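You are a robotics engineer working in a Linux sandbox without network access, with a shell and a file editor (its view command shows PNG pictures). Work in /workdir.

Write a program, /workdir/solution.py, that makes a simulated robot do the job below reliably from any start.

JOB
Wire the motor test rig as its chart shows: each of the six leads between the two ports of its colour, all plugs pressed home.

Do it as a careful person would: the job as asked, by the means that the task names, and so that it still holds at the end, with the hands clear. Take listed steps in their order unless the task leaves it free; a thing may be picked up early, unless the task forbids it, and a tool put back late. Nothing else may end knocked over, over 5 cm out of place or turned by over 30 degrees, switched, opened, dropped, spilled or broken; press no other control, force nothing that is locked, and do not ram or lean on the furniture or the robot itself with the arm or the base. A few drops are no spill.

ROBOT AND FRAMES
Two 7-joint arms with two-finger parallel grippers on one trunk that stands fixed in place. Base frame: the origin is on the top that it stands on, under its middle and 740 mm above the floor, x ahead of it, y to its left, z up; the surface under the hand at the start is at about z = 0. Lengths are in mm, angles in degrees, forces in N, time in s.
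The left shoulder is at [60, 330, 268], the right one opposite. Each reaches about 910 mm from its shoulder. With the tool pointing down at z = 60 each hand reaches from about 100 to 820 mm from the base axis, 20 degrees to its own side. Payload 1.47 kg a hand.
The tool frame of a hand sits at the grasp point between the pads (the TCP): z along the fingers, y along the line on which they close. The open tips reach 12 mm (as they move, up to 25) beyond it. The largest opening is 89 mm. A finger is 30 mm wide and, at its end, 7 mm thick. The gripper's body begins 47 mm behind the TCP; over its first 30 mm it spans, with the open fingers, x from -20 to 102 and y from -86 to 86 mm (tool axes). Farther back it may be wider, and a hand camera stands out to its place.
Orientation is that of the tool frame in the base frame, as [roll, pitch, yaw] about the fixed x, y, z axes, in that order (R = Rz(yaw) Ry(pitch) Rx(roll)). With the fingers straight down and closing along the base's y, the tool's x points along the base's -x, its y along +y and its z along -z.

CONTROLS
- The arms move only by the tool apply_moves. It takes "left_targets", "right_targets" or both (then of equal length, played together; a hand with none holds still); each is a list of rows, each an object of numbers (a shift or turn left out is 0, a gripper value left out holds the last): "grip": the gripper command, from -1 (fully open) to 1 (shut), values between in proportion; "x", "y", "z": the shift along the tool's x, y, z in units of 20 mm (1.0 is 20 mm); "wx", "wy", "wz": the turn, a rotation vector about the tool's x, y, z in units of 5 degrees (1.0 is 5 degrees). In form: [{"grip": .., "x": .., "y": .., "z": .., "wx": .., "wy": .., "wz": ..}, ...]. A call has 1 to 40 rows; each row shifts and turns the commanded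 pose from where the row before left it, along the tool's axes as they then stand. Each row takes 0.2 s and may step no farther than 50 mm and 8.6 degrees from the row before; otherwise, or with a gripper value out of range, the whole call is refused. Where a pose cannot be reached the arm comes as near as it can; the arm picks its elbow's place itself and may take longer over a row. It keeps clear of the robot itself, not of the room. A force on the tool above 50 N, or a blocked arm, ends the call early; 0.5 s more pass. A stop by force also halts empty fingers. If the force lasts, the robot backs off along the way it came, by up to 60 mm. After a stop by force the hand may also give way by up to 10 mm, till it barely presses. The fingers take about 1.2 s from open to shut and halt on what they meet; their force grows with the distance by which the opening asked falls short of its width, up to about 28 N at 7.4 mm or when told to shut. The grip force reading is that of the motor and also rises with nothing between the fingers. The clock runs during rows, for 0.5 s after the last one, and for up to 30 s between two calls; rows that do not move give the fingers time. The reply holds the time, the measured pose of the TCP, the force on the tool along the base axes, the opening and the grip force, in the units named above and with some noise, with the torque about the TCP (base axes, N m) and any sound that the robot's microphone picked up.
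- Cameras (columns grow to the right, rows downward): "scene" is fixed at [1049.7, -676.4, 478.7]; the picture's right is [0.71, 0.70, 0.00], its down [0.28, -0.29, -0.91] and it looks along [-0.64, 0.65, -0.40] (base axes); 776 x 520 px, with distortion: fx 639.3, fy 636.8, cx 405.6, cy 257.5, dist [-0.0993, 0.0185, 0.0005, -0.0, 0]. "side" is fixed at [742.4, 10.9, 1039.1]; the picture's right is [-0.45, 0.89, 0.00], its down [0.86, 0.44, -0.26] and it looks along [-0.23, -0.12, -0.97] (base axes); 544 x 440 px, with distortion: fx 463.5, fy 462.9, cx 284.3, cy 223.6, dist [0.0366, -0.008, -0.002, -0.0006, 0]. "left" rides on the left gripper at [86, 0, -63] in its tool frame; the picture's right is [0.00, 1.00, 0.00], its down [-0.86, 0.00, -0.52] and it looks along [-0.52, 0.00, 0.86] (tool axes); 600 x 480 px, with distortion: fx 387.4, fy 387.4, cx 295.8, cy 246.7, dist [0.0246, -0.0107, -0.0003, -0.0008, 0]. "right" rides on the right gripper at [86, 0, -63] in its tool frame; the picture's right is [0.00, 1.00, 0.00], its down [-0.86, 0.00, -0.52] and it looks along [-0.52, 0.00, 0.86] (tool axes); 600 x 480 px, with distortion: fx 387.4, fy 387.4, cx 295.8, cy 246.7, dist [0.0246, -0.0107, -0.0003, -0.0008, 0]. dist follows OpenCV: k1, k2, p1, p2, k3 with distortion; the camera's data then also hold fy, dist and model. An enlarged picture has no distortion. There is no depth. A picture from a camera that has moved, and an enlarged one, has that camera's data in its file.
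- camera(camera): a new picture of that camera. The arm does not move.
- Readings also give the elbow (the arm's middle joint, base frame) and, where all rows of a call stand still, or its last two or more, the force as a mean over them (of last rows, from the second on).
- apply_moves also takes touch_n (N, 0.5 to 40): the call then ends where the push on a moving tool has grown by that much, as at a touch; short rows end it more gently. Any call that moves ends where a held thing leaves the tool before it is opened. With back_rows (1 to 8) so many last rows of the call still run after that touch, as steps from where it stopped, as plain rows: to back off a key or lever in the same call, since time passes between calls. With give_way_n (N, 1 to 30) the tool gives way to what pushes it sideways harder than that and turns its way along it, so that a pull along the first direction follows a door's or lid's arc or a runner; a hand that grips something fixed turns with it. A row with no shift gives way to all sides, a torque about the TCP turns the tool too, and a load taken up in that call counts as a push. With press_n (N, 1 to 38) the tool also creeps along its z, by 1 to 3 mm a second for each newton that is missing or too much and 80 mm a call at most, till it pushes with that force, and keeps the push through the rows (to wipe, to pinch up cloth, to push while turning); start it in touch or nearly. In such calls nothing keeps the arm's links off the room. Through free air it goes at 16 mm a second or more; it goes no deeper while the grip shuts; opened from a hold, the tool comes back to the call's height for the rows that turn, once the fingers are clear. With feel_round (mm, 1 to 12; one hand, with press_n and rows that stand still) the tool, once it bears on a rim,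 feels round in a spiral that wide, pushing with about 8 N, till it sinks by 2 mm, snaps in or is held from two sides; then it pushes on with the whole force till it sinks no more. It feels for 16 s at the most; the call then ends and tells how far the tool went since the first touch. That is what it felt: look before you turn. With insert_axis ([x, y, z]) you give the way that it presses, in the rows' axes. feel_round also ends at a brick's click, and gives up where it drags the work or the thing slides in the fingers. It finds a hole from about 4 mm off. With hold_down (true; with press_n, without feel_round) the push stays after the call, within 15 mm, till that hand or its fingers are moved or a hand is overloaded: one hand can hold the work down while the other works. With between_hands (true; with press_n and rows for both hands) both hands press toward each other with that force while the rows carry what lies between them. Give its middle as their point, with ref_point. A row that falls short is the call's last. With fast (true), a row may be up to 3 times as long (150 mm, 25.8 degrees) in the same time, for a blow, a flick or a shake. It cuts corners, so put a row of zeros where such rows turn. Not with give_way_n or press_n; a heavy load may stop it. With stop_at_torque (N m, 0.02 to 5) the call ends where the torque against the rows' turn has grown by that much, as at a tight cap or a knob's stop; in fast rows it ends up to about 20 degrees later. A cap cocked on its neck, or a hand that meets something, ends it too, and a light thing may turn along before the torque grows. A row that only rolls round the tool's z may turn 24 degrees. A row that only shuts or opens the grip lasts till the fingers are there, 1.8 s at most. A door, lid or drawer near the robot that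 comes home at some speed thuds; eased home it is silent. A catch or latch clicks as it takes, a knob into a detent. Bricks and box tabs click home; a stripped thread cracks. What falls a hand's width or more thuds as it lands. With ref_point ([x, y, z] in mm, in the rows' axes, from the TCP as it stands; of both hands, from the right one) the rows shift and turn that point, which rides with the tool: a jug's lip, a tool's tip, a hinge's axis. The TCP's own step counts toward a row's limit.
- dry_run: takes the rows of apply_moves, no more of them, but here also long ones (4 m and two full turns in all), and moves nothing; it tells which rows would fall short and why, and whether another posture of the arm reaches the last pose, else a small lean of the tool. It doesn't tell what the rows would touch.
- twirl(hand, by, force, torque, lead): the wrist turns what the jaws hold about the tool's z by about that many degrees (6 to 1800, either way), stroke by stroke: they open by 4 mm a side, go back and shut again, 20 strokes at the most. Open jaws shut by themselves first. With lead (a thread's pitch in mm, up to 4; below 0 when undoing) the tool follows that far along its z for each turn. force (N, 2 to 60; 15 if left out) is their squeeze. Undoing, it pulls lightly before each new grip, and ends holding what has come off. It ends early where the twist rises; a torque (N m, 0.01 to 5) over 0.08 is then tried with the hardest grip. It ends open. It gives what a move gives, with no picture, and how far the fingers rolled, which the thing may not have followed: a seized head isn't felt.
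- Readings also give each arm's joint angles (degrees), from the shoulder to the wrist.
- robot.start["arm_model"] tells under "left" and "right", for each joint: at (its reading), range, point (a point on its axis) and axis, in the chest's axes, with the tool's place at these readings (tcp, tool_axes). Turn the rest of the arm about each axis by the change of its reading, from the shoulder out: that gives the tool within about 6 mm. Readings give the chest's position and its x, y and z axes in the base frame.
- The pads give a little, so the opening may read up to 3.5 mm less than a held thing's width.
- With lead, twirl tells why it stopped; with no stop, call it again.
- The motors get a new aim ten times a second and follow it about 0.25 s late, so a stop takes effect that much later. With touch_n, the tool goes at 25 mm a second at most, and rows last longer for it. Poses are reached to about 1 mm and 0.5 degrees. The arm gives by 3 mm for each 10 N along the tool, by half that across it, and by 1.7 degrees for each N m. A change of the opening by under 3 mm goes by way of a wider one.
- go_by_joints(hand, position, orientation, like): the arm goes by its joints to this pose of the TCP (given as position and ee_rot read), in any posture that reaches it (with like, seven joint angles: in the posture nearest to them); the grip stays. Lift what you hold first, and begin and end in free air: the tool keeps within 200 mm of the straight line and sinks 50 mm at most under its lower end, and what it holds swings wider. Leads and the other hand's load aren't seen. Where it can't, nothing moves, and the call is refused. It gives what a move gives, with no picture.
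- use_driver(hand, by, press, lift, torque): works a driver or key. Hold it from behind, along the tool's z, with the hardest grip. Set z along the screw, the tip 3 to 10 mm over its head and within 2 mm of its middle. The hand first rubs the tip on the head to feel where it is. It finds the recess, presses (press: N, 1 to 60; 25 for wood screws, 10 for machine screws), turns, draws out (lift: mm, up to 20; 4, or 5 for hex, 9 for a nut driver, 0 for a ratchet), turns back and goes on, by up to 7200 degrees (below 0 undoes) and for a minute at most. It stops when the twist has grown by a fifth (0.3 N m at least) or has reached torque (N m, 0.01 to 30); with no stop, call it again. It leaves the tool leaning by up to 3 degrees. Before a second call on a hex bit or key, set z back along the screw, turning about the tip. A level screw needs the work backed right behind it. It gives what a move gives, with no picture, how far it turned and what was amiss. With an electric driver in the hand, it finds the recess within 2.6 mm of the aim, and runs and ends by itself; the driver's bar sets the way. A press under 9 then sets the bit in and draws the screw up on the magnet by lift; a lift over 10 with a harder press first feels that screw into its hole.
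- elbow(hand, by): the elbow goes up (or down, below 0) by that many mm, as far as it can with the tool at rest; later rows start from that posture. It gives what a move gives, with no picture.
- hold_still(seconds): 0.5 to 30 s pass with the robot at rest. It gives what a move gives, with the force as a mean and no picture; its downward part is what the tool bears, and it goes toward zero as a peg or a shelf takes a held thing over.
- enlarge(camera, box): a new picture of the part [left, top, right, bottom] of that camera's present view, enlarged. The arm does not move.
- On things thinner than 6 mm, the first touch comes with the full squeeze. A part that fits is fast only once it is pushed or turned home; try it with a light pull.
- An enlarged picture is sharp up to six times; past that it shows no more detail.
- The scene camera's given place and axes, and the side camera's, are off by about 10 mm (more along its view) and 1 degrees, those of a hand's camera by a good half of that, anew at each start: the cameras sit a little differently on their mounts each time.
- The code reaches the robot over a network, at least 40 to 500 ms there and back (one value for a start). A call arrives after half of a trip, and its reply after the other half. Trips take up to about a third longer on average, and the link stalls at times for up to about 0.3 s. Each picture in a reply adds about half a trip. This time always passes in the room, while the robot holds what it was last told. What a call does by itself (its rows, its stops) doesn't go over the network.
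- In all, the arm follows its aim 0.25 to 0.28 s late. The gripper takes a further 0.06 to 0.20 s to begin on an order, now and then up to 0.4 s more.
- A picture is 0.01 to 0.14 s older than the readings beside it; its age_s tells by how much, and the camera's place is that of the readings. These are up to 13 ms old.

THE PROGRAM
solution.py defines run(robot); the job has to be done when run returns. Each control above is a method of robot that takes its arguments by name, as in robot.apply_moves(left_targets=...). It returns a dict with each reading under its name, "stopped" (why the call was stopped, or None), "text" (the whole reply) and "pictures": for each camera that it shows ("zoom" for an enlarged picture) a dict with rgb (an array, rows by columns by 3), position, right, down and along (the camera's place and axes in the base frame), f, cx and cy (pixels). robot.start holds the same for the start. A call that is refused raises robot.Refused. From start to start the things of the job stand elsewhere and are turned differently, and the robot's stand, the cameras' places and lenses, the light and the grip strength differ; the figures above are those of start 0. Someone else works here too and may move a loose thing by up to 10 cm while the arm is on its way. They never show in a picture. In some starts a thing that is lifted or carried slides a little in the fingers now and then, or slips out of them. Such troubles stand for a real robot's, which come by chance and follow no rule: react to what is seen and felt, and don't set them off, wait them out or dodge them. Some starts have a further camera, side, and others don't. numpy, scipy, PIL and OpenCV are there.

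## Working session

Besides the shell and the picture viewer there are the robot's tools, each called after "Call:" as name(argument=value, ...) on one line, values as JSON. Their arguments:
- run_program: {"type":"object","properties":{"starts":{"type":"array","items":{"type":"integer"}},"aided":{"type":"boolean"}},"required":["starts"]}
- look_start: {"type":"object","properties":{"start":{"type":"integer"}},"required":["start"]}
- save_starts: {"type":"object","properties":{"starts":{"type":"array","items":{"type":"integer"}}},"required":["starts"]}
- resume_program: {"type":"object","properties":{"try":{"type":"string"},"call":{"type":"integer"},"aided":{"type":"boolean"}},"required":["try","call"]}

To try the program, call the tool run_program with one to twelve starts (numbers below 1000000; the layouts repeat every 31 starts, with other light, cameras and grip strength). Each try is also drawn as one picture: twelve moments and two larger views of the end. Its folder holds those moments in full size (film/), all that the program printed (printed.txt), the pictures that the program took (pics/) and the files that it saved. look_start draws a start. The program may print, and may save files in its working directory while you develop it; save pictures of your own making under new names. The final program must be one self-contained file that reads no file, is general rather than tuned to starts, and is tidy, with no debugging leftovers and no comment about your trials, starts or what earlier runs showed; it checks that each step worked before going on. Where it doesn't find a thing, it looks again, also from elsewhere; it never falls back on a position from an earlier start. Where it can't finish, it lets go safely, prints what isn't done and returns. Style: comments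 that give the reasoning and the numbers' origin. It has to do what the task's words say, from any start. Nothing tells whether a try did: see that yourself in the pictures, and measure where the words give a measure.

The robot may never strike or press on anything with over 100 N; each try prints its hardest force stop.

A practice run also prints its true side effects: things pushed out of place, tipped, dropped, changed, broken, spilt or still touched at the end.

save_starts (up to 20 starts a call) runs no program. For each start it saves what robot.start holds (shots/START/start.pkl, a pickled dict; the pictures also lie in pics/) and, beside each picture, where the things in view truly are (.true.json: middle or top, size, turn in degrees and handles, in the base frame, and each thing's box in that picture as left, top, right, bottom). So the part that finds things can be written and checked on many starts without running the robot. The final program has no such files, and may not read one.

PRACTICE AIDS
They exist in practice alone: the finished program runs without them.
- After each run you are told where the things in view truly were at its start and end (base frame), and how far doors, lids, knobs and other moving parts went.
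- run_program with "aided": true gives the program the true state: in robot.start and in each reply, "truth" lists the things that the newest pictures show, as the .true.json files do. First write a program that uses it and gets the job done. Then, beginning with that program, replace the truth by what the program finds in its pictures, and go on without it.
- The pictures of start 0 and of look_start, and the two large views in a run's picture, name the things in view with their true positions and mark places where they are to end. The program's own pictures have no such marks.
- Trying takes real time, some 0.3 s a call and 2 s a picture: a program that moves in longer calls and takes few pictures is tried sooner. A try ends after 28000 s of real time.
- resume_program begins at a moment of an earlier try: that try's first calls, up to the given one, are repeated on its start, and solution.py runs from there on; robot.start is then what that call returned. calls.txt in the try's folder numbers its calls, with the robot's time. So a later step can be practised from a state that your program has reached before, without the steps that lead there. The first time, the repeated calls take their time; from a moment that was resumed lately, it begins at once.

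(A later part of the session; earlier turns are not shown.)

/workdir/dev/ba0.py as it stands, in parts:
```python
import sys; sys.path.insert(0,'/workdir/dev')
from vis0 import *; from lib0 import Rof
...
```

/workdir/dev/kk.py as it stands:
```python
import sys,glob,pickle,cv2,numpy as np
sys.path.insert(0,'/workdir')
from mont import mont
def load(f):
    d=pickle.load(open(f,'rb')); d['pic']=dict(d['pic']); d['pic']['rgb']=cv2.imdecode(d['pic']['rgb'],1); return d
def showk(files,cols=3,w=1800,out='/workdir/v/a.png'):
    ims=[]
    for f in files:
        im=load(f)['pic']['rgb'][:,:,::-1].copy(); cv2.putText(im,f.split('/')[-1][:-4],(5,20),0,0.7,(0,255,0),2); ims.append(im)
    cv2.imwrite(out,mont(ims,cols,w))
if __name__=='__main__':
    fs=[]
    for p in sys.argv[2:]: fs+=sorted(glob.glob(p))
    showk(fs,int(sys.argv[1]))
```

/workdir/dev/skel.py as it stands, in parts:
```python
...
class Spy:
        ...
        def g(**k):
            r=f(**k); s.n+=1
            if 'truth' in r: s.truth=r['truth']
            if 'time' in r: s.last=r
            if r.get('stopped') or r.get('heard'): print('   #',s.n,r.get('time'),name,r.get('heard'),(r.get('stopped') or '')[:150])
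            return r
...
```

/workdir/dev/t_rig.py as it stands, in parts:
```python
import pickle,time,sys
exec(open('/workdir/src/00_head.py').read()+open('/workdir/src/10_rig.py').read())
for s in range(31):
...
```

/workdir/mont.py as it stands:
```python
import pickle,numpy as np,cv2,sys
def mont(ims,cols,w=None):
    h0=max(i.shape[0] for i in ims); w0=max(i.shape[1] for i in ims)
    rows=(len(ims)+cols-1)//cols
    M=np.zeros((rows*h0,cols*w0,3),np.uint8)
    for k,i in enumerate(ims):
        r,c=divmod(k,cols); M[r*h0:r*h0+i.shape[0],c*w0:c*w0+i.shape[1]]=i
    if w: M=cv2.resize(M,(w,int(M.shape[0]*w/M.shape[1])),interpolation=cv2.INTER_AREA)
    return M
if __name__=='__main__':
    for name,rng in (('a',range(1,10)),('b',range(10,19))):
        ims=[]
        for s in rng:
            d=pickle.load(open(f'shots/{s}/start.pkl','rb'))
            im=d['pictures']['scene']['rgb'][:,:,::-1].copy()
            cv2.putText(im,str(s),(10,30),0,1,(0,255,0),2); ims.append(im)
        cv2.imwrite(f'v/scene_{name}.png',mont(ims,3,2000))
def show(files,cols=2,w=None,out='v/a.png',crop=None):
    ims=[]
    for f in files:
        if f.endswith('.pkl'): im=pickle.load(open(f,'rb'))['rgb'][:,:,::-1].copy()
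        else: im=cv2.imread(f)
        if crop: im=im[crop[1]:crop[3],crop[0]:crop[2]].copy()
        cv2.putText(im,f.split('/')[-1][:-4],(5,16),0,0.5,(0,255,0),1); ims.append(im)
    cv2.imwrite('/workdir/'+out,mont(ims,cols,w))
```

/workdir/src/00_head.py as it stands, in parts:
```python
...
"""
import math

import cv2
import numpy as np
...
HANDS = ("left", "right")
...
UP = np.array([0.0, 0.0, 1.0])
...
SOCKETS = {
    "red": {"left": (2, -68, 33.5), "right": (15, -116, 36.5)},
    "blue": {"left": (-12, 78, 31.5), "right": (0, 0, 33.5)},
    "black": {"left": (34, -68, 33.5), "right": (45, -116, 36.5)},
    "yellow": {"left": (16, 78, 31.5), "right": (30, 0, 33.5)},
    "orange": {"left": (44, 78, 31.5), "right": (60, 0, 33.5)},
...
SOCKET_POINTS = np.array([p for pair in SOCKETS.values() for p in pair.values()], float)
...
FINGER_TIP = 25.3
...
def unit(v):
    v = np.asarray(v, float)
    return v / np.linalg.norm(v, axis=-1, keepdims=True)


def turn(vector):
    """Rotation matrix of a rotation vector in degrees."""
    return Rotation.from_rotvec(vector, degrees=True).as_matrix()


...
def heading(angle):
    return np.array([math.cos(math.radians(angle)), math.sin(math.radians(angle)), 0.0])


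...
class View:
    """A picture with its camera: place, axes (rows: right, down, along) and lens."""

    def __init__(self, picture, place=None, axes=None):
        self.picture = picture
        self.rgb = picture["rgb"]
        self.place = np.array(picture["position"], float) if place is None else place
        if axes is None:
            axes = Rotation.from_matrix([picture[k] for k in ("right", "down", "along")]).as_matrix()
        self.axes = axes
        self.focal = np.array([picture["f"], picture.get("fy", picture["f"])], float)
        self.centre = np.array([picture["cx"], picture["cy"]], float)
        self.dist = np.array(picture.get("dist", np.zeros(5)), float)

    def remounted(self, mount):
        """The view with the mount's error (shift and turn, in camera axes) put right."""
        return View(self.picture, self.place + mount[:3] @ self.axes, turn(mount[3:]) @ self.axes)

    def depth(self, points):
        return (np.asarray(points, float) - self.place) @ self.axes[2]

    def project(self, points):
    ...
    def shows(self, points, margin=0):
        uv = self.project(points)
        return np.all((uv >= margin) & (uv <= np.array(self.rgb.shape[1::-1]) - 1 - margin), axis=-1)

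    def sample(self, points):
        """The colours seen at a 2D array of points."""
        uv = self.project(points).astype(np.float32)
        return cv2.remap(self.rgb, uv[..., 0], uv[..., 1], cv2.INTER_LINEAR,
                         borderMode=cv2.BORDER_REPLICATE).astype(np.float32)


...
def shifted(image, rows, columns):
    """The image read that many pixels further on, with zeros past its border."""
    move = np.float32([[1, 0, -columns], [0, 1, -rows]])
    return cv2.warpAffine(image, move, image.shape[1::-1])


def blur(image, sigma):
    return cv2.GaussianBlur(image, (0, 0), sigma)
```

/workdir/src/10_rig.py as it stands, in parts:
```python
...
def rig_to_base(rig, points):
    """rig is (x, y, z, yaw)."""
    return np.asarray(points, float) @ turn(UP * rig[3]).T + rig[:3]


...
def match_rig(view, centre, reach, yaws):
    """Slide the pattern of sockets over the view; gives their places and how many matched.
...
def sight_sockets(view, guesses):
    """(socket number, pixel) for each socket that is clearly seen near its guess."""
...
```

View /workdir/v/a.png

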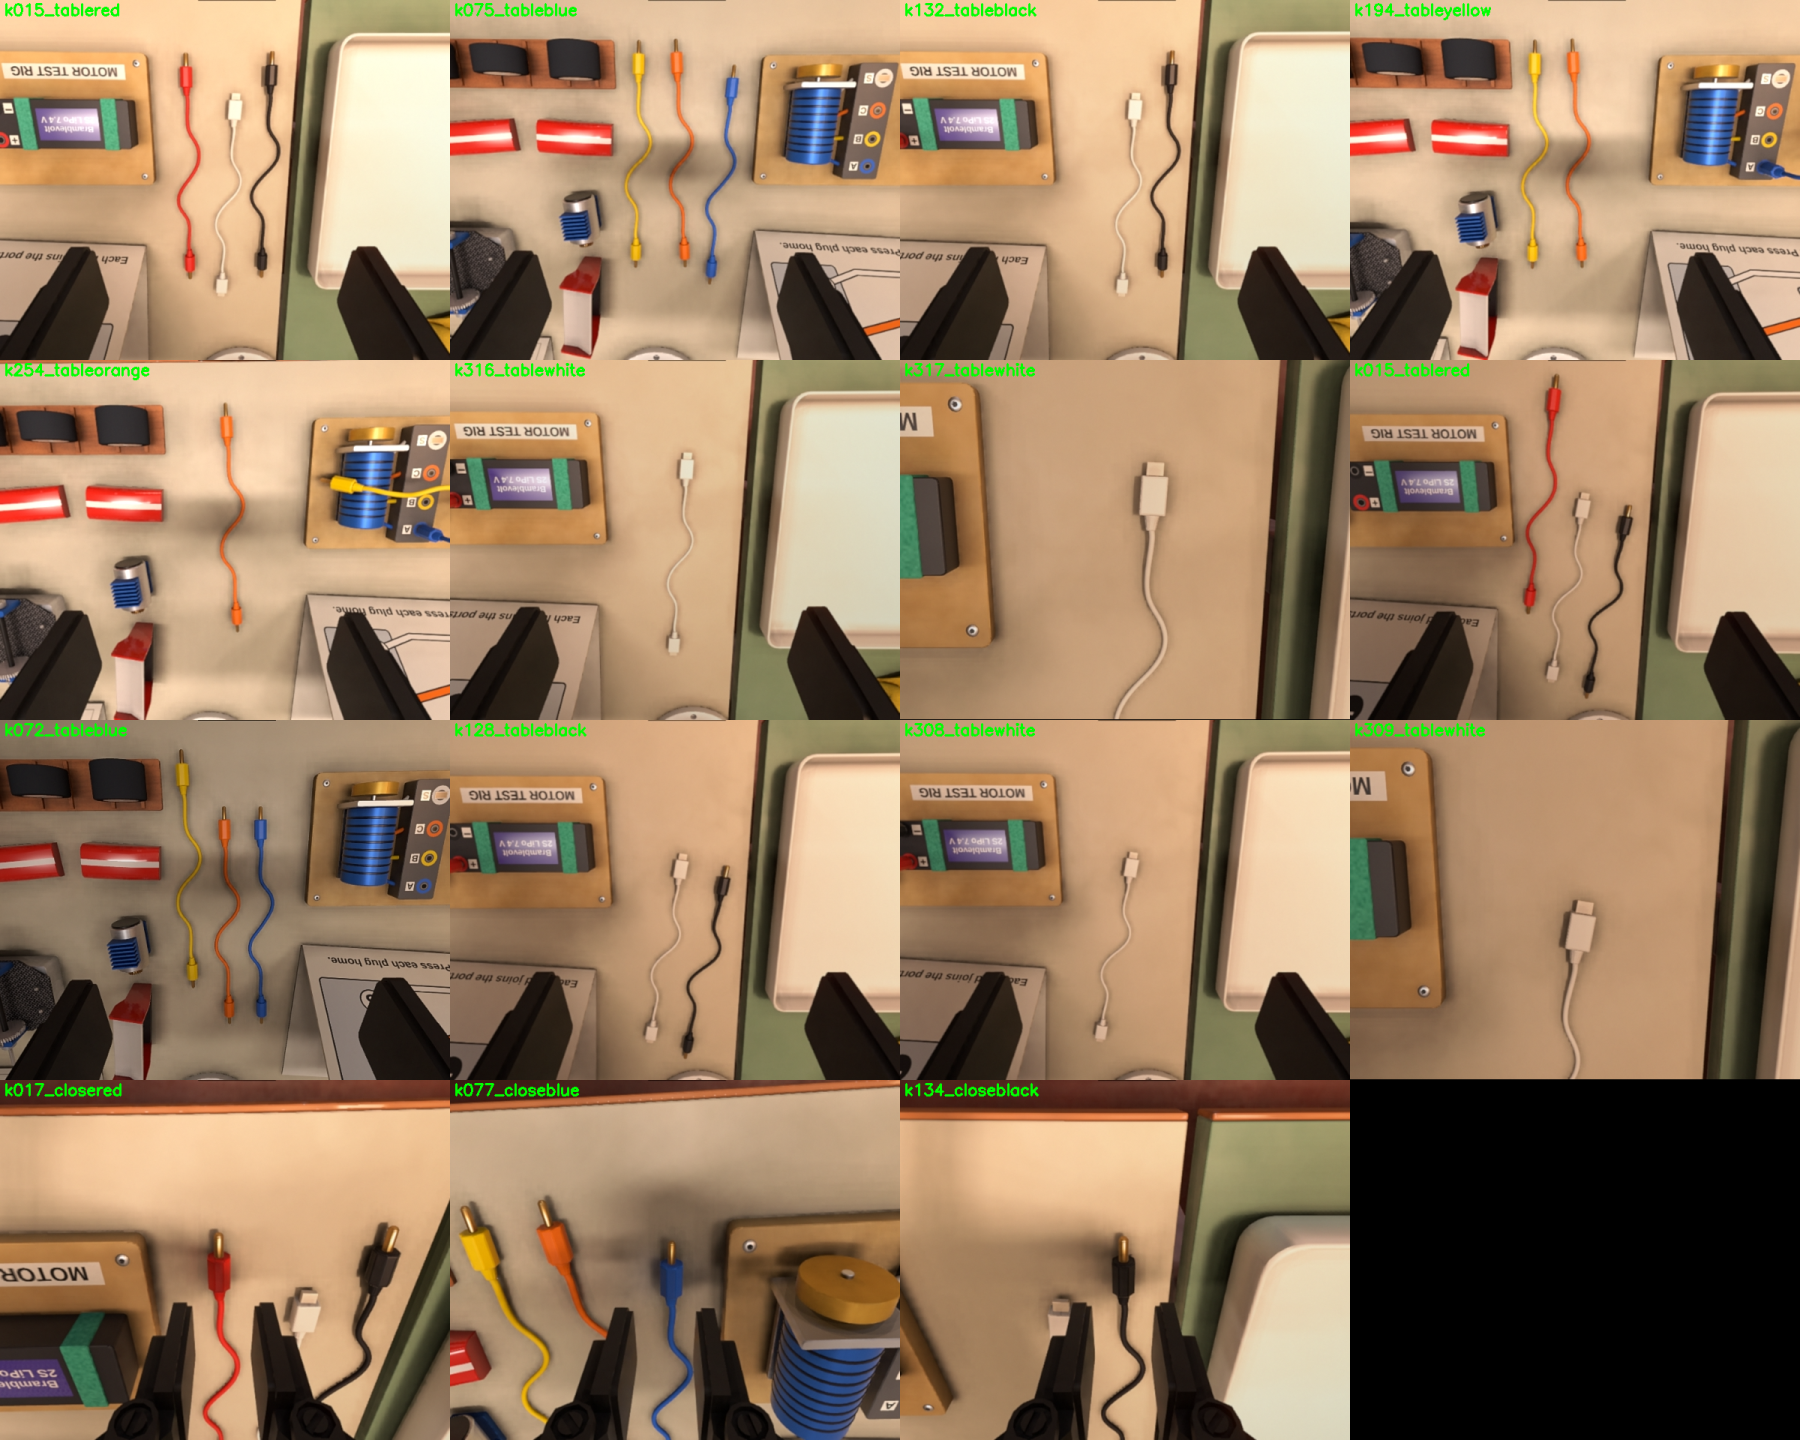

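```bash
cd /workdir; cat > src/20_plug.py <<'E'


# ------------------------------------------------------- a plug's exact pose

def solid(section, levels):
    """The corners of a convex part: its cross-section scaled at each (height, scale)."""
    return np.array([[scale * x, scale * y, height] for height, scale in levels for x, y in section])


def polygon(count, radius):
    return [radius * heading((corner + 0.5) * 360 / count)[:2] for corner in range(count)]


def oblong(width, thickness, bevel):
    corner = [(width / 2, thickness / 2 - bevel), (width / 2 - bevel, thickness / 2)]
    return [(sx * x, sy * y) for x, y in corner for sx in (1, -1) for sy in (1, -1)]


# A plug's frame sits in the face that meets the socket, with z along the pin
# and x along a flat plug's width.  The sizes were taken from enlarged pictures.
# parts are pin, body and strain relief; the cable only hides the relief's end.
Shape = namedtuple("Shape", "parts cable pin width thickness")
BANANA = Shape([solid(polygon(12, 2.2), [(0, 1), (10.3, 1), (11.4, 0.72), (12, 0.3)]),
                solid(polygon(16, 6.3), [(0, 0.92), (-0.6, 1), (-19.4, 1), (-20, 0.92)]),
                solid(polygon(12, 1), [(-20, 4.2), (-29, 2.9)])],
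               solid(polygon(8, 2.6), [(-28, 1), (-40, 1)]), 12.0, 12.0, 12.0)
FLAT = Shape([solid(oblong(8.5, 2.7, 0.5), [(0, 1), (6.5, 1)]),
              solid(oblong(15, 10, 1), [(0, 1), (-21, 1)]),
              solid(polygon(12, 1), [(-21, 4.2), (-28, 2.9)])],
             solid(polygon(8, 2.6), [(-27, 1), (-40, 1)]), 6.5, 15.0, 10.0)
SHAPES = {colour: FLAT if colour == "white" else BANANA for colour in SOCKETS}

Plug = namedtuple("Plug", "face axes score", defaults=[0.0])


def outline(shape, plug, eye, covers=()):
    """Points along the plug's silhouette as seen from eye, and their tangents.

    Both are in the plug's frame.  covers are the corners of convex things, such
    as fingers, that hide what is behind them.
    """
    eye = (eye - plug.face) @ plug.axes
    along = unit(-eye)
    across = unit(np.cross(along, UP + 1e-3))
    screen = np.stack([across, np.cross(along, across)], axis=1) * np.linalg.norm(eye)

    def flatten(points):
        return ((points - eye) @ screen / ((points - eye) @ along)[:, None]).astype(np.float32)

    covers = [(cover - plug.face) @ plug.axes for cover in covers]
    body = shape.parts[1].mean(axis=0)
    things = shape.parts + [shape.cable] + [c for c in covers if (c[:4].mean(axis=0) - body) @ along < -3]
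    hulls = [cv2.convexHull(flatten(thing)) for thing in things]
    points, tangents = [], []
    for number, part in enumerate(shape.parts):
        ring = part[cv2.convexHull(flatten(part), returnPoints=False).ravel()]
        ring = np.vstack([ring, ring[:1]])
        run = np.r_[0, np.cumsum(np.linalg.norm(np.diff(flatten(ring), axis=0), axis=1))]
        marks = np.arange(0.3, run[-1], 0.7)
        spots = np.stack([np.interp(marks, run, ring[:, axis]) for axis in range(3)], axis=1)
        ways = np.diff(ring, axis=0)[np.searchsorted(run, marks) - 1]
        free = [all(cv2.pointPolygonTest(hull, (float(u), float(v)), True) < -0.15
                    for other, hull in enumerate(hulls) if other != number) for u, v in flatten(spots)]
        points.append(spots[free])
        tangents.append(unit(ways)[free])
    return np.concatenate(points), np.concatenate(tangents)


def edge_field(image, sigma):
    """Each pixel's edge direction as (cos, sin) of twice its angle, 1 long on an edge's crest.

    Edges count alike whether strong or faint, light or dark side in: a plug
    may be black on a dark rig or white on the pale bench.  Steps of less than
    about 3 % in brightness fade out, as they could be grain.
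    """
    image = blur(np.log(image.astype(np.float32) + 25), sigma)
    dx, dy = (cv2.Sobel(image, cv2.CV_32F, *order) / 8 for order in ((1, 0), (0, 1)))
    xx, yy, xy = (dx * dx).sum(axis=-1), (dy * dy).sum(axis=-1), (dx * dy).sum(axis=-1)
    crest = cv2.dilate(xx + yy, np.ones((2 * int(1.5 * sigma) + 1,) * 2, np.uint8))
    scale = np.sqrt((xx + yy) * crest) + (0.02 / sigma) ** 2
    return np.dstack([(yy - xx) / scale, -2 * xy / scale])


def doubled(ways):
    """2D directions as (cos, sin) of twice their angle."""
    x, y = np.moveaxis(unit(ways), -1, 0)
    return np.stack([x * x - y * y, 2 * x * y], axis=-1)


def refine(views, shape, plug, shifts, turns, frame=np.eye(3)):
    """The pose near plug whose silhouette best lies on the edges in all views.

    Swarms of poses are tried, each round drawn about the best of the last, on
    ever sharper edges.  shifts (mm) and turns (degrees) are the first swarm's
    spread along and about the axes of frame.  The score is 1 for a perfect fit
    and stays under about 0.4 on clutter.
    """
    random = np.random.default_rng(0)
    spread = np.diag(np.square(np.r_[shifts, turns], dtype=float))
    least = np.diag(np.square(np.minimum(np.r_[shifts, turns], [0.4] * 3 + [2] * 3), dtype=float))
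    fields = [edge_field(view.rgb, 1.3) for view in views]
    pivot = shape.parts[1].mean(axis=0)
    for width in [w for w in (1.6, 0.9, 0.5) if w < 0.7 * max(shifts)] + [0.3, 0.15]:
        soft = [blur(f, width * v.focal[0] / v.depth(plug.face)) for v, f in zip(views, fields)]
        for _ in range(4):
            steps = random.multivariate_normal(np.zeros(6), spread + least * width ** 2, 300)
            steps[0] = 0
            axes = turn(steps[:, 3:] @ frame.T) @ plug.axes
            faces = plug.face + steps[:, :3] @ frame.T + (plug.axes - axes) @ pivot
            sums, count = np.zeros(len(steps)), 0
            for view, field in zip(views, soft):
                points, tangents = outline(shape, plug, view.place, view.covers)
                if len(points):
                    sums += agreement(view, field, points, tangents, faces, axes)
                    count += len(points)
            best = np.argsort(-sums)[:25]
            spread = 0.3 * spread + 0.7 * steps[best].T @ steps[best] / len(best)
            plug = Plug(faces[best[:8]].mean(axis=0), turn(steps[best[:8], 3:].mean(axis=0) @ frame.T) @ plug.axes)
    scores = []
    for view, field in zip(views, fields):
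        points, tangents = outline(shape, plug, view.place, view.covers)
        near = plug.face + 0.3 * np.vstack([np.zeros(3), view.axes[:2], -view.axes[:2]])
        scores.append(0 if len(points) < 15 else
                      agreement(view, field, points, tangents, near, plug.axes[None], True) / len(points))
    return plug._replace(score=min(scores))


def agreement(view, field, points, tangents, faces, axes, lenient=False):
    """For each pose, how many of the outline's points lie on an edge that runs their way."""
    placed = faces[:, None] + points @ axes.transpose(0, 2, 1)
    uv = view.project(placed).astype(np.float32)
    ways = doubled(view.project(placed[0] + 0.1 * tangents @ axes[0].T) - view.project(placed[0]))
    votes = (cv2.remap(field, uv[..., 0], uv[..., 1], cv2.INTER_LINEAR) * ways).sum(axis=-1)
    return votes.max(axis=0).sum() if lenient else votes.sum(axis=1)


def scan(view, grid, shape, poses, count, wanted=1.0):
    """The count best places for the plug in the plane of grid, from its outline alone.

    poses are the turns and depths to try, each with the face on the line of
    sight to the grid's middle.  wanted weighs the grid's points by their colour.
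    """
    middle = grid[grid.shape[0] // 2, grid.shape[1] // 2]
    plane = np.stack([grid[1, 0] - grid[0, 0], grid[0, 1] - grid[0, 0]])
    normal = unit(np.cross(*plane))
    step = np.linalg.norm(plane[0])
    field = blur(edge_field(view.sample(grid), 0.8) * view.shows(grid, 2)[..., None].astype(np.float32), 0.5 / step)

    def cast(points):
        rays = points - view.place
        hits = view.place + rays * ((middle - view.place) @ normal / (rays @ normal))[..., None]
        return ((hits - middle) @ plane.T / step ** 2)[..., ::-1]

    maps = []
    for plug in poses:
        points, tangents = outline(shape, plug, view.place)
        spots = cast(plug.face + points @ plug.axes.T)
        ways = doubled(cast(plug.face + (points + 0.1 * tangents) @ plug.axes.T) - spots)
        reach = int(np.abs(spots).max()) + 2
        stencil = np.zeros((2 * reach + 1, 2 * reach + 1, 2), np.float32)
        np.add.at(stencil, tuple(np.round(spots + reach).astype(int).T[::-1]), ways / len(spots))
        score = sum(cv2.filter2D(field[..., c], -1, stencil[..., c], borderType=cv2.BORDER_CONSTANT) for c in (0, 1))
        if np.ndim(wanted):
            score *= shifted(wanted, *cast(plug.face + plug.axes @ shape.parts[1].mean(axis=0))[::-1])
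        maps.append(score)
    best, which = np.max(maps, axis=0), np.argmax(maps, axis=0)
    found = []
    for _ in range(count):
        peak = np.unravel_index(np.argmax(best), best.shape)
        plug = poses[which[peak]]
        nearer = (plug.face - view.place) @ normal / ((middle - view.place) @ normal)
        found.append(Plug(view.place + nearer * (grid[peak] - view.place), plug.axes, best[peak]))
        cv2.circle(best, (int(peak[1]), int(peak[0])), int(5 / step), -1, -1)
    return found
E
python - <<'E'
import re
s=open('/workdir/src/00_head.py').read()
s=s.replace("import math\n","import math\nfrom collections import namedtuple\n")
s=s.replace('''    def __init__(self, picture, place=None, axes=None):
        self.picture = picture
''','''    def __init__(self, picture, place=None, axes=None, covers=()):
        self.picture = picture
        self.covers = covers
''')
s=s.replace('''turn(mount[3:]) @ self.axes)''','''turn(mount[3:]) @ self.axes, self.covers)''')
open('/workdir/src/00_head.py','w').write(s)
E
cat > dev/env.py <<'E'
import sys,glob,pickle,time,os
sys.path.insert(0,'/workdir/dev'); sys.path.insert(0,'/workdir')
for _f in sorted(glob.glob('/workdir/src/[0-4]*.py')): exec(compile(open(_f).read(),_f,'exec'))
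from kk import load,showk
from mont import mont
np.set_printoptions(suppress=True,precision=2,linewidth=200)
def fingers(pose,w):
    p,R=pose
    return [p+np.array([[x,s*y,z] for z in (FINGER_TIP,-30) for x in (-15,15) for y in (w/2,w/2+8)])@R.T for s in (1,-1)]
def kview(d,covers=()): return View(d['pic'],d['place'],d['axes'],covers)
def tplugs(d,col):
    out=[]
    for t in d['truth']:
        if t['name']==col+' plug':
            A=turn(UP*t['yaw'])@turn([t['tilt'],0,0])@np.diag([1.,-1,-1]); out.append(Plug(np.array(t['centre'])+A[:,2]*8.5,A))
    return out
def draw(view,shape,plugs,cols=((0,255,0),(255,0,255),(0,255,255)),label=''):
    im=view.rgb[:,:,::-1].copy()
    for i,pl in enumerate(plugs):
        pts,_=outline(shape,pl,view.place,view.covers)
        for u,v in view.project(pl.face+pts@pl.axes.T): cv2.circle(im,(int(round(u)),int(round(v))),1,cols[min(i,len(cols)-1)],-1)
    cv2.putText(im,label,(5,20),0,0.6,(0,255,0),2)
    return im
def ang(a,b): return math.degrees(math.acos(np.clip(a@b,-1,1)))
E
cat > dev/t_held.py <<'E'
exec(open('/workdir/dev/env.py').read())
rng=np.random.default_rng(1); ims=[]
for run in ('008_start2','008_start13'):
  for col in ('red','blue','black','yellow','orange'):
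    for h in HANDS:
        ds=[load(glob.glob(f'runs/{run}/k*held{col}_{h}_{c}.pkl')[0]) for c in HANDS]
        pose=ds[0]['pose'][h]; vs=[kview(d,fingers(pose,11)) for d in ds]
        t=min(tplugs(ds[0],col),key=lambda q:np.linalg.norm(q.face-pose[0]))
        R=pose[1]; g=Plug(t.face+R@(rng.normal(size=3)*[2.5,.5,2.5]),turn(R@(rng.normal(size=3)*[1,7,1]))@t.axes)
        t0=time.time(); f=refine(vs,BANANA,g,(3,0.7,3),(2,8,2),R)
        print(run,col,h,'start',(g.face-t.face)@R,'err',(f.face-t.face)@R,round(ang(f.axes[:,2],t.axes[:,2]),1),round(f.score,2),round(time.time()-t0,2))
        if col in('black','yellow') and run=='008_start2' or col=='red' and run!='008_start2': ims+=[draw(v,BANANA,[f]) for v in vs]
cv2.imwrite('v/a.png',mont(ims,4,2000))
E
python dev/t_held.py
```

```text
008_start2 red left start [0.86 0.41 0.83] err [-0.4   0.85  0.96] 2.9 0.5 0.23
008_start2 red right start [-1.34  0.29  0.91] err [-0.45 -0.12  0.09] 9.1 0.52 0.2
008_start2 blue left start [-1.84 -0.08 -1.21] err [ 0.83  1.04 -0.44] 8.1 0.61 0.2
008_start2 blue right start [-1.95 -0.13  0.02] err [ 0.97  0.53 -0.19] 1.8 0.56 0.2
008_start2 black left start [-6.78 -0.94 -0.44] err [-1.3   1.44  0.29] 1.3 0.6 0.2
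008_start2 black right start [ 5.29 -0.56 -0.94] err [-0.72  0.1  -0.54] 10.2 0.58 0.2
008_start2 yellow left start [-1.29 -0.82  0.42] err [-2.37  1.08  0.34] 9.8 0.58 0.2
008_start2 yellow right start [-0.18 -0.47 -0.25] err [ 0.85 -0.63  0.36] 2.0 0.6 0.21
008_start2 orange left start [1.48 0.45 0.8 ] err [-1.57  1.27  0.35] 3.5 0.6 0.2
008_start2 orange right start [ 2.2  -0.54  2.29] err [ 0.88 -0.06  0.06] 4.6 0.56 0.2
008_start13 red left start [ 0.14  0.14 -2.46] err [-1.82 -0.46 -3.61] 4.4 0.58 0.19
008_start13 red right start [ 0.59  0.38 -4.12] err [-2.12  0.04 -1.46] 9.2 0.52 0.19
008_start13 blue left start [-2.03  0.38  0.63] err [-0.91 -0.52 -3.52] 1.9 0.57 0.19
008_start13 blue right start [-0.28 -0.22  1.94] err [-1.44  0.71 -2.55] 2.8 0.44 0.19
008_start13 black left start [ 2.21  0.34 -1.6 ] err [-2.04 -0.74 -2.13] 3.4 0.63 0.2
008_start13 black right start [ 2.19  0.13 -0.24] err [-2.55  0.61 -1.89] 10.0 0.58 0.21
008_start13 yellow left start [-0.35  0.02 -3.56] err [-1.67 -1.41 -2.66] 4.4 0.6 0.2
008_start13 yellow right start [-0.31  0.33  3.05] err [-0.76  0.12 -2.15] 3.7 0.52 0.21
008_start13 orange left start [ 4.38 -0.06 -1.72] err [-1.18 -0.66 -3.77] 2.3 0.57 0.21
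008_start13 orange right start [ 0.08  0.01 -1.79] err [-1.39  0.43 -2.37] 3.7 0.51 0.21
```

View /workdir/v/a.png

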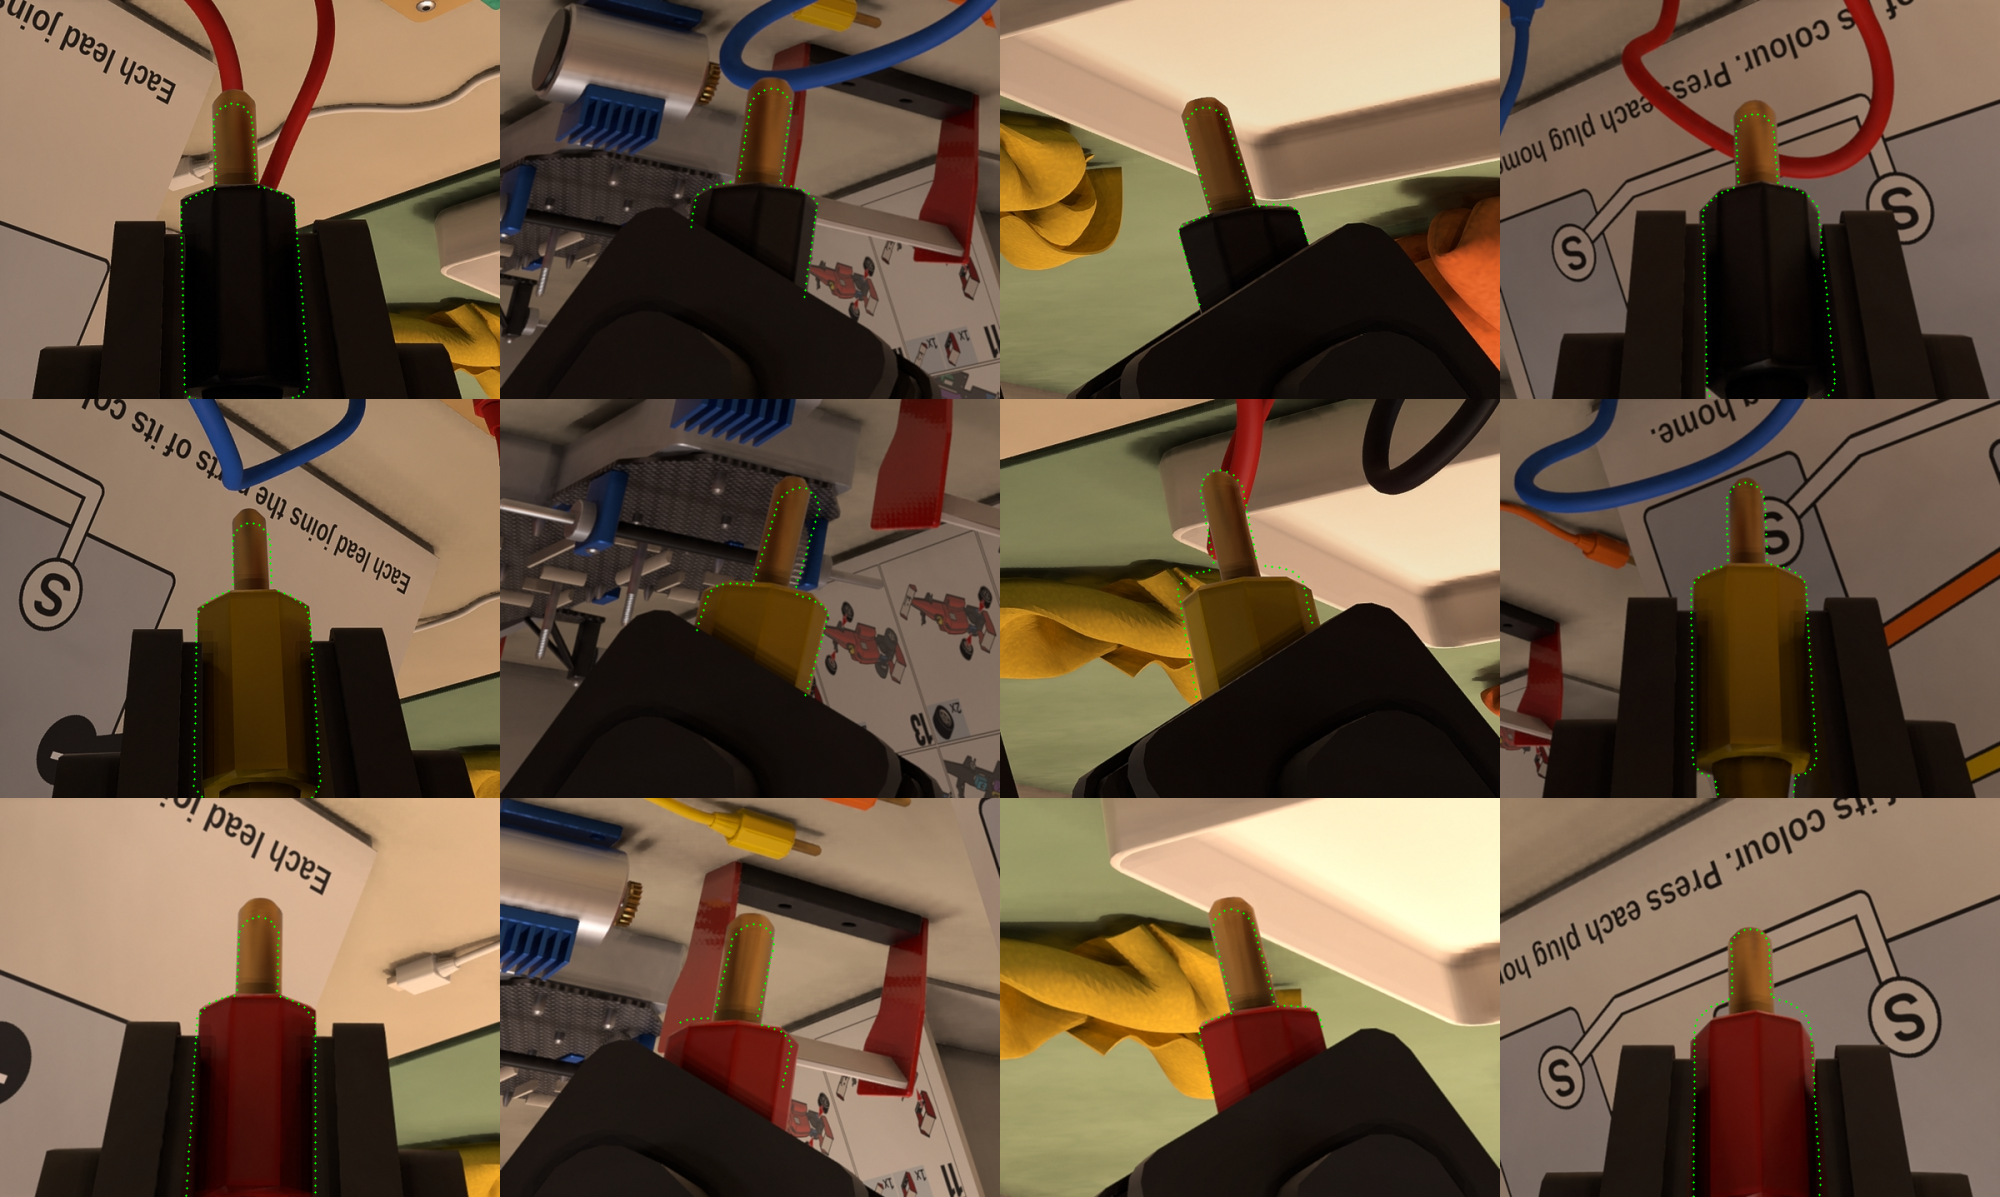

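```bash
cd /workdir; cat > dev/t_cal.py <<'E'
exec(open('/workdir/dev/env.py').read())
for run in ('008_start2','008_start13'):
    line=[l for l in open(f'runs/{run}/printed.txt') if l.startswith('rig')][0]; print(line.strip())
    rig=np.array([float(x) for x in line[line.index('[')+1:line.index(']')].split()])
    S=[]
    for f in sorted(glob.glob(f'runs/{run}/k*cal*.pkl')):
        d=load(f); v=View(d['pic']); h='left' if 'left' in f else 'right'
        pts,sc=match_rig(v,rig_to_base(rig,SOCKET_POINTS.mean(0)),(25,25),[rig[3]-2,rig[3],rig[3]+2]); S.append((h,v,sight_sockets(v,pts)))
    d=load(sorted(glob.glob(f'runs/{run}/k*doneorange*'))[0]); print([(t['name'],t['centre']) for t in d['truth'] if 'plug' in t['name']])
    for mode in ('plain','z0','focal','focal z0'):
        def mis(v):
            out=[]
            for h,vw,seen in S:
                i=HANDS.index(h); w=vw.remounted(v[4+6*i:10+6*i]); w.focal=w.focal*(1+v[16+i]/100)
                out.append((w.project(rig_to_base(v[:4],SOCKET_POINTS[[n for n,_ in seen]]))-[uv for _,uv in seen]).ravel())
            return np.concatenate(out+[0.3*np.r_[v[2]/(0.01 if 'z0' in mode else 2),(v[4:16].reshape(2,6)/[6,6,6,.6,.6,.6]).ravel(),v[16:]/(2 if 'focal' in mode else 1e-3)]])
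        r=least_squares(mis,np.r_[rig,np.zeros(14)],loss='soft_l1'); r=least_squares(mis,r.x,loss='cauchy',f_scale=.5)
        print(mode,r.x,round(r.cost,2),np.median(np.abs(r.fun[:-15])).round(3))
E
python dev/t_cal.py
```

```text
right 10.8 11Traceback (most recent call last):
  File "/workdir/dev/t_cal.py", line 4, in <module>
    rig=np.array([float(x) for x in line[line.index('[')+1:line.index(']')].split()])
                                         ~~~~~~~~~~^^^^^
ValueError: substring not found
```

```bash
cd /workdir; sed -i "s/startswith('rig')/startswith('rig [')/" dev/t_cal.py; python dev/t_cal.py
```

```text
rig [3.9863e+02 2.8230e+01 1.9000e-01 6.0000e-02] {'left': array([-4.67, -0.26,  8.63, -0.04, -0.11, -0.32]), 'right': array([-5.22, -2.57,  4.71,  0.42,  0.36,  0.19])} 0.14467366708913687
[('red plug', [413.0, -89.0, 51.0]), ('red plug', [400.0, -39.0, 42.0]), ('black plug', [443.0, -88.0, 50.0]), ('black plug', [432.0, -39.0, 42.0]), ('blue plug', [386.0, 107.0, 40.0]), ('blue plug', [398.0, 29.0, 42.0]), ('yellow plug', [414.0, 108.0, 44.0]), ('yellow plug', [428.0, 29.0, 42.0]), ('orange plug', [442.0, 108.0, 44.0]), ('orange plug', [458.0, 29.0, 42.0])]
plain [398.3   28.46   0.93   0.14  -5.61   0.28   8.56  -0.02  -0.25  -0.28  -5.26  -1.12   3.22   0.23   0.3    0.24   0.     0.  ] 4.07 0.198
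z0 [398.5   28.32   0.     0.05  -4.88  -0.85   9.05   0.07  -0.14  -0.33  -4.9   -2.66   4.65   0.42   0.4    0.21   0.     0.  ] 4.35 0.214
focal [398.38  28.39   0.51   0.1   -5.4   -0.39   6.17   0.08  -0.22  -0.28  -4.99  -2.05   0.26   0.38   0.36   0.21   1.11   1.45] 3.62 0.171
focal z0 [398.51  28.3    0.     0.05  -4.96  -1.     6.7    0.12  -0.16  -0.31  -4.65  -3.09  -0.07   0.53   0.45   0.19   0.99   1.93] 3.68 0.173
rig [3.9716e+02 2.8880e+01 1.9900e+00 2.8000e-01] {'left': array([ 2.95,  2.58, -3.83, -0.73,  0.12,  0.66]), 'right': array([-1.17,  3.35, -1.35, -0.07, -0.41,  0.18])} 0.12627890077439474
[('red plug', [413.0, -88.0, 49.0]), ('red plug', [400.0, -39.0, 42.0]), ('black plug', [443.0, -88.0, 49.0]), ('black plug', [432.0, -39.0, 42.0]), ('blue plug', [386.0, 108.0, 44.0]), ('blue plug', [398.0, 29.0, 42.0]), ('yellow plug', [418.0, 205.0, 37.0]), ('yellow plug', [428.0, 29.0, 42.0]), ('orange plug', [442.0, 107.0, 40.0]), ('orange plug', [458.0, 28.0, 42.0])]
plain [397.23  28.73   1.9    0.36   2.3    2.19  -3.45  -0.64  -0.04   0.69  -1.54   2.96  -1.1   -0.01  -0.47   0.21  -0.    -0.  ] 3.47 0.15
z0 [397.68  28.45   0.     0.27   3.13  -0.53  -2.03  -0.36   0.04   0.64  -1.59   0.23   1.65   0.29  -0.4    0.18  -0.    -0.  ] 4.62 0.173
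focal [397.28  28.66   1.93   0.38   2.23   2.56  -0.25  -0.73  -0.07   0.7   -1.81   3.37   3.24  -0.12  -0.53   0.23  -1.28  -1.68] 3.08 0.153
focal z0 [397.72  28.43   0.     0.28   3.02  -0.29   0.6   -0.43   0.01   0.63  -1.77   0.69   5.01   0.18  -0.44   0.19  -1.02  -1.34] 4.38 0.147
```

```bash
cd /workdir; python - <<'E'
import json,glob
for s in range(31):
    d=json.load(open(f'shots/{s}/pics/000_scene.true.json')); d=d if isinstance(d,list) else d['things']
    print(s,' '.join(f"{t['name'][:2]}({t['centre'][0]:.0f},{t['centre'][1]:.0f},{t['centre'][2]:.0f})" for t in d if 'plug' in t['name']))
    for t in d:
        if t['name']=='white plug': print(t)
E
python - <<'E'
import pickle
for s in (0,2,13,20): 
    d=pickle.load(open(f'/workdir/shots/{s}/start.pkl','rb')); print([(k,d['pictures'][k]['f'],d['pictures'][k]['cx']) for k in ('left','right')], d['chest position'])
E
```

```text
0 re(457,-305,6) re(250,-385,6) bl(528,-403,6) bl(307,-403,6) bl(440,203,6) bl(220,227,6) ye(566,283,6) ye(346,297,6) or(531,229,6) or(310,230,6)
1 re(516,-278,6) re(295,-263,6) bl(465,-346,6) bl(244,-340,6) bl(405,272,6) bl(184,270,6) ye(392,320,6) ye(171,335,6) or(479,303,6) or(258,322,6)
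2 re(512,-276,6) re(293,-242,6) bl(386,-353,6) bl(168,-315,6) bl(445,270,6) bl(224,263,6) ye(498,349,6) ye(277,347,6) or(446,308,6) or(225,303,6)
3 re(408,-330,6) re(187,-330,6) bl(498,-402,6) bl(277,-402,6) bl(413,185,6) bl(193,202,6) ye(496,297,6) ye(275,297,6) or(397,267,6) or(176,253,6)
4 re(394,-254,6) re(182,-317,6) bl(511,-346,6) bl(290,-352,6) bl(449,255,6) bl(229,264,6) ye(480,347,6) ye(259,345,6) or(510,229,6) or(296,285,6)
5 re(447,-259,6) re(226,-248,6) bl(477,-344,6) bl(256,-358,6) bl(484,244,6) bl(264,264,6) ye(464,343,6) ye(244,362,6) or(487,276,6) or(267,301,6)
6 re(413,-247,6) re(195,-284,6) bl(558,-355,6) bl(337,-354,6) bl(499,258,6) bl(278,247,6) ye(465,340,6) ye(244,341,6) or(516,308,6) or(296,298,6)
7 re(508,-325,6) re(287,-325,6) bl(524,-400,6) bl(303,-392,6) bl(543,192,6) bl(323,203,6) ye(566,286,6) ye(346,305,6) or(451,232,6) or(230,231,6)
8 re(396,-234,6) re(176,-252,6) bl(528,-353,6) bl(307,-353,6) bl(535,254,6) bl(314,262,6) ye(403,355,6) ye(208,250,6) or(506,283,6) or(285,292,6)
9 re(466,-291,6) re(245,-278,6) bl(523,-355,6) bl(302,-342,6) bl(458,269,6) bl(237,281,6) ye(562,333,6) ye(341,346,6) or(549,261,6) or(330,287,6)
10 re(445,-326,6) re(226,-305,6) bl(465,-394,6) bl(244,-397,6) bl(454,192,6) bl(233,206,6) ye(507,294,6) ye(286,298,6) or(409,240,6) or(191,279,6)
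11 re(449,-266,6) re(228,-261,6) bl(475,-342,6) bl(254,-347,6) bl(415,250,6) ye(424,330,6) ye(206,366,6) or(482,327,6) or(264,293,6) wh(492,-309,5)
{'name': 'white plug', 'centre': [492.0, -309.0, 5.0], 'size': [14.0, 10.0, 35.0], 'yaw': -93.0, 'tilt': 90, 'foot_top_z': [0.0, 10.0], 'box': [301, 439, 328, 459]}
12 re(486,-266,6) re(265,-271,6) bl(424,-347,6) bl(205,-317,6) bl(503,247,6) bl(282,254,6) ye(411,333,6) ye(194,290,6) or(483,302,6) or(262,303,6)
13 re(477,-266,6) re(256,-263,6) bl(478,-353,6) bl(257,-353,6) bl(467,247,6) bl(246,260,6) ye(490,345,6) ye(269,354,6) or(491,306,6) or(271,294,6)
14 re(520,-325,6) re(304,-280,6) bl(525,-401,6) bl(304,-403,6) bl(514,175,6) bl(296,207,6) ye(547,296,6) ye(326,305,6) or(565,235,6) or(344,248,6)
15 re(435,-299,6) re(215,-308,6) bl(479,-403,6) bl(257,-403,6) bl(416,222,6) bl(196,214,6) ye(487,204,6) ye(287,298,6) or(484,247,6) or(263,258,6)
16 re(564,-329,6) re(343,-312,6) bl(528,-403,6) bl(307,-403,6) bl(466,210,6) bl(246,234,6) ye(444,270,6) ye(222,268,6) or(558,264,6) or(337,245,7)
17 re(488,-293,6) re(269,-320,6) bl(500,-391,6) bl(279,-406,6) bl(550,177,6) bl(329,191,6) ye(529,293,6) ye(308,293,6) or(445,229,6) or(228,273,6)
18 re(492,-297,6) re(271,-309,6) bl(448,-389,6) bl(227,-390,6) bl(406,212,6) ye(501,284,6) ye(282,311,6) or(477,227,6) or(260,271,6) wh(383,-345,5)
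{'name': 'white plug', 'centre': [383.0, -345.0, 5.0], 'size': [14.0, 10.0, 35.0], 'yaw': -100.0, 'tilt': 90, 'foot_top_z': [0.0, 10.0], 'box': [219, 401, 237, 418]}
19 re(521,-303,6) re(302,-330,6) bl(525,-391,6) bl(305,-405,6) bl(451,193,6) bl(242,263,6) ye(544,298,6) ye(324,284,6) or(522,233,6) or(301,242,6)
20 re(546,-331,6) re(325,-322,6) bl(524,-389,6) bl(303,-396,6) bl(537,219,6) bl(316,218,6) ye(478,310,7) ye(259,285,6) or(546,297,7) or(328,263,7)
21 re(450,-313,6) re(232,-349,6) bl(530,-402,6) bl(309,-395,6) bl(500,207,6) bl(280,185,6) ye(457,295,6) ye(236,312,6) or(550,290,6) or(330,269,6)
22 re(470,-316,6) re(255,-368,6) bl(528,-403,6) bl(307,-403,6) bl(493,217,6) bl(272,208,6) ye(482,279,6) ye(261,293,6) or(561,242,6) or(341,232,6)
23 re(481,-253,6) re(261,-238,6) bl(414,-240,6) bl(202,-303,6) bl(482,237,6) bl(262,261,6) ye(444,336,7) ye(225,332,6) or(501,308,6) or(281,318,7)
24 re(468,-330,6) re(248,-324,6) bl(433,-393,6) bl(213,-407,6) bl(510,189,6) bl(290,165,6) ye(367,176,6) ye(150,217,6) or(500,228,6) or(279,226,6)
25 re(461,-335,6) re(240,-324,6) bl(455,-287,6) bl(254,-374,6) bl(481,188,6) bl(261,194,6) ye(430,295,6) ye(209,298,6) or(533,245,6) or(322,183,6)
26 re(464,-243,6) re(243,-251,6) bl(429,-347,6) bl(209,-341,6) bl(493,251,6) bl(273,268,6) ye(421,334,6) ye(201,353,6) or(513,286,6) or(293,312,6)
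27 re(450,-252,6) re(240,-322,6) bl(534,-353,6) bl(314,-340,6) bl(499,269,6) bl(278,263,6) ye(522,340,6) ye(301,337,6) or(565,285,6) or(344,285,6)
28 re(418,-275,6) re(197,-274,6) bl(478,-353,6) bl(257,-353,6) bl(470,243,6) bl(250,269,6) ye(386,343,6) ye(172,288,6) or(511,308,6) or(291,322,6)
29 re(475,-326,6) re(255,-310,6) bl(485,-397,6) bl(264,-389,6) bl(489,205,6) bl(268,204,6) ye(396,315,6) ye(193,225,6) or(511,264,6) or(294,307,6)
30 re(486,-294,6) re(266,-317,6) bl(392,-402,6) bl(171,-389,6) bl(535,180,6) bl(315,200,6) ye(559,295,6) ye(339,308,6) or(473,264,6) or(255,227,6)
[('left', 387.4, 295.8), ('right', 387.4, 295.8)] [-0.1, 0.0, 268.0]
[('left', 387.4, 295.8), ('right', 387.4, 295.8)] [0.1, -0.1, 267.8]
[('left', 387.4, 295.8), ('right', 387.4, 295.8)] [-0.1, 0.1, 268.1]
[('left', 387.4, 295.8), ('right', 387.4, 295.8)] [0.2, 0.0, 267.9]
```

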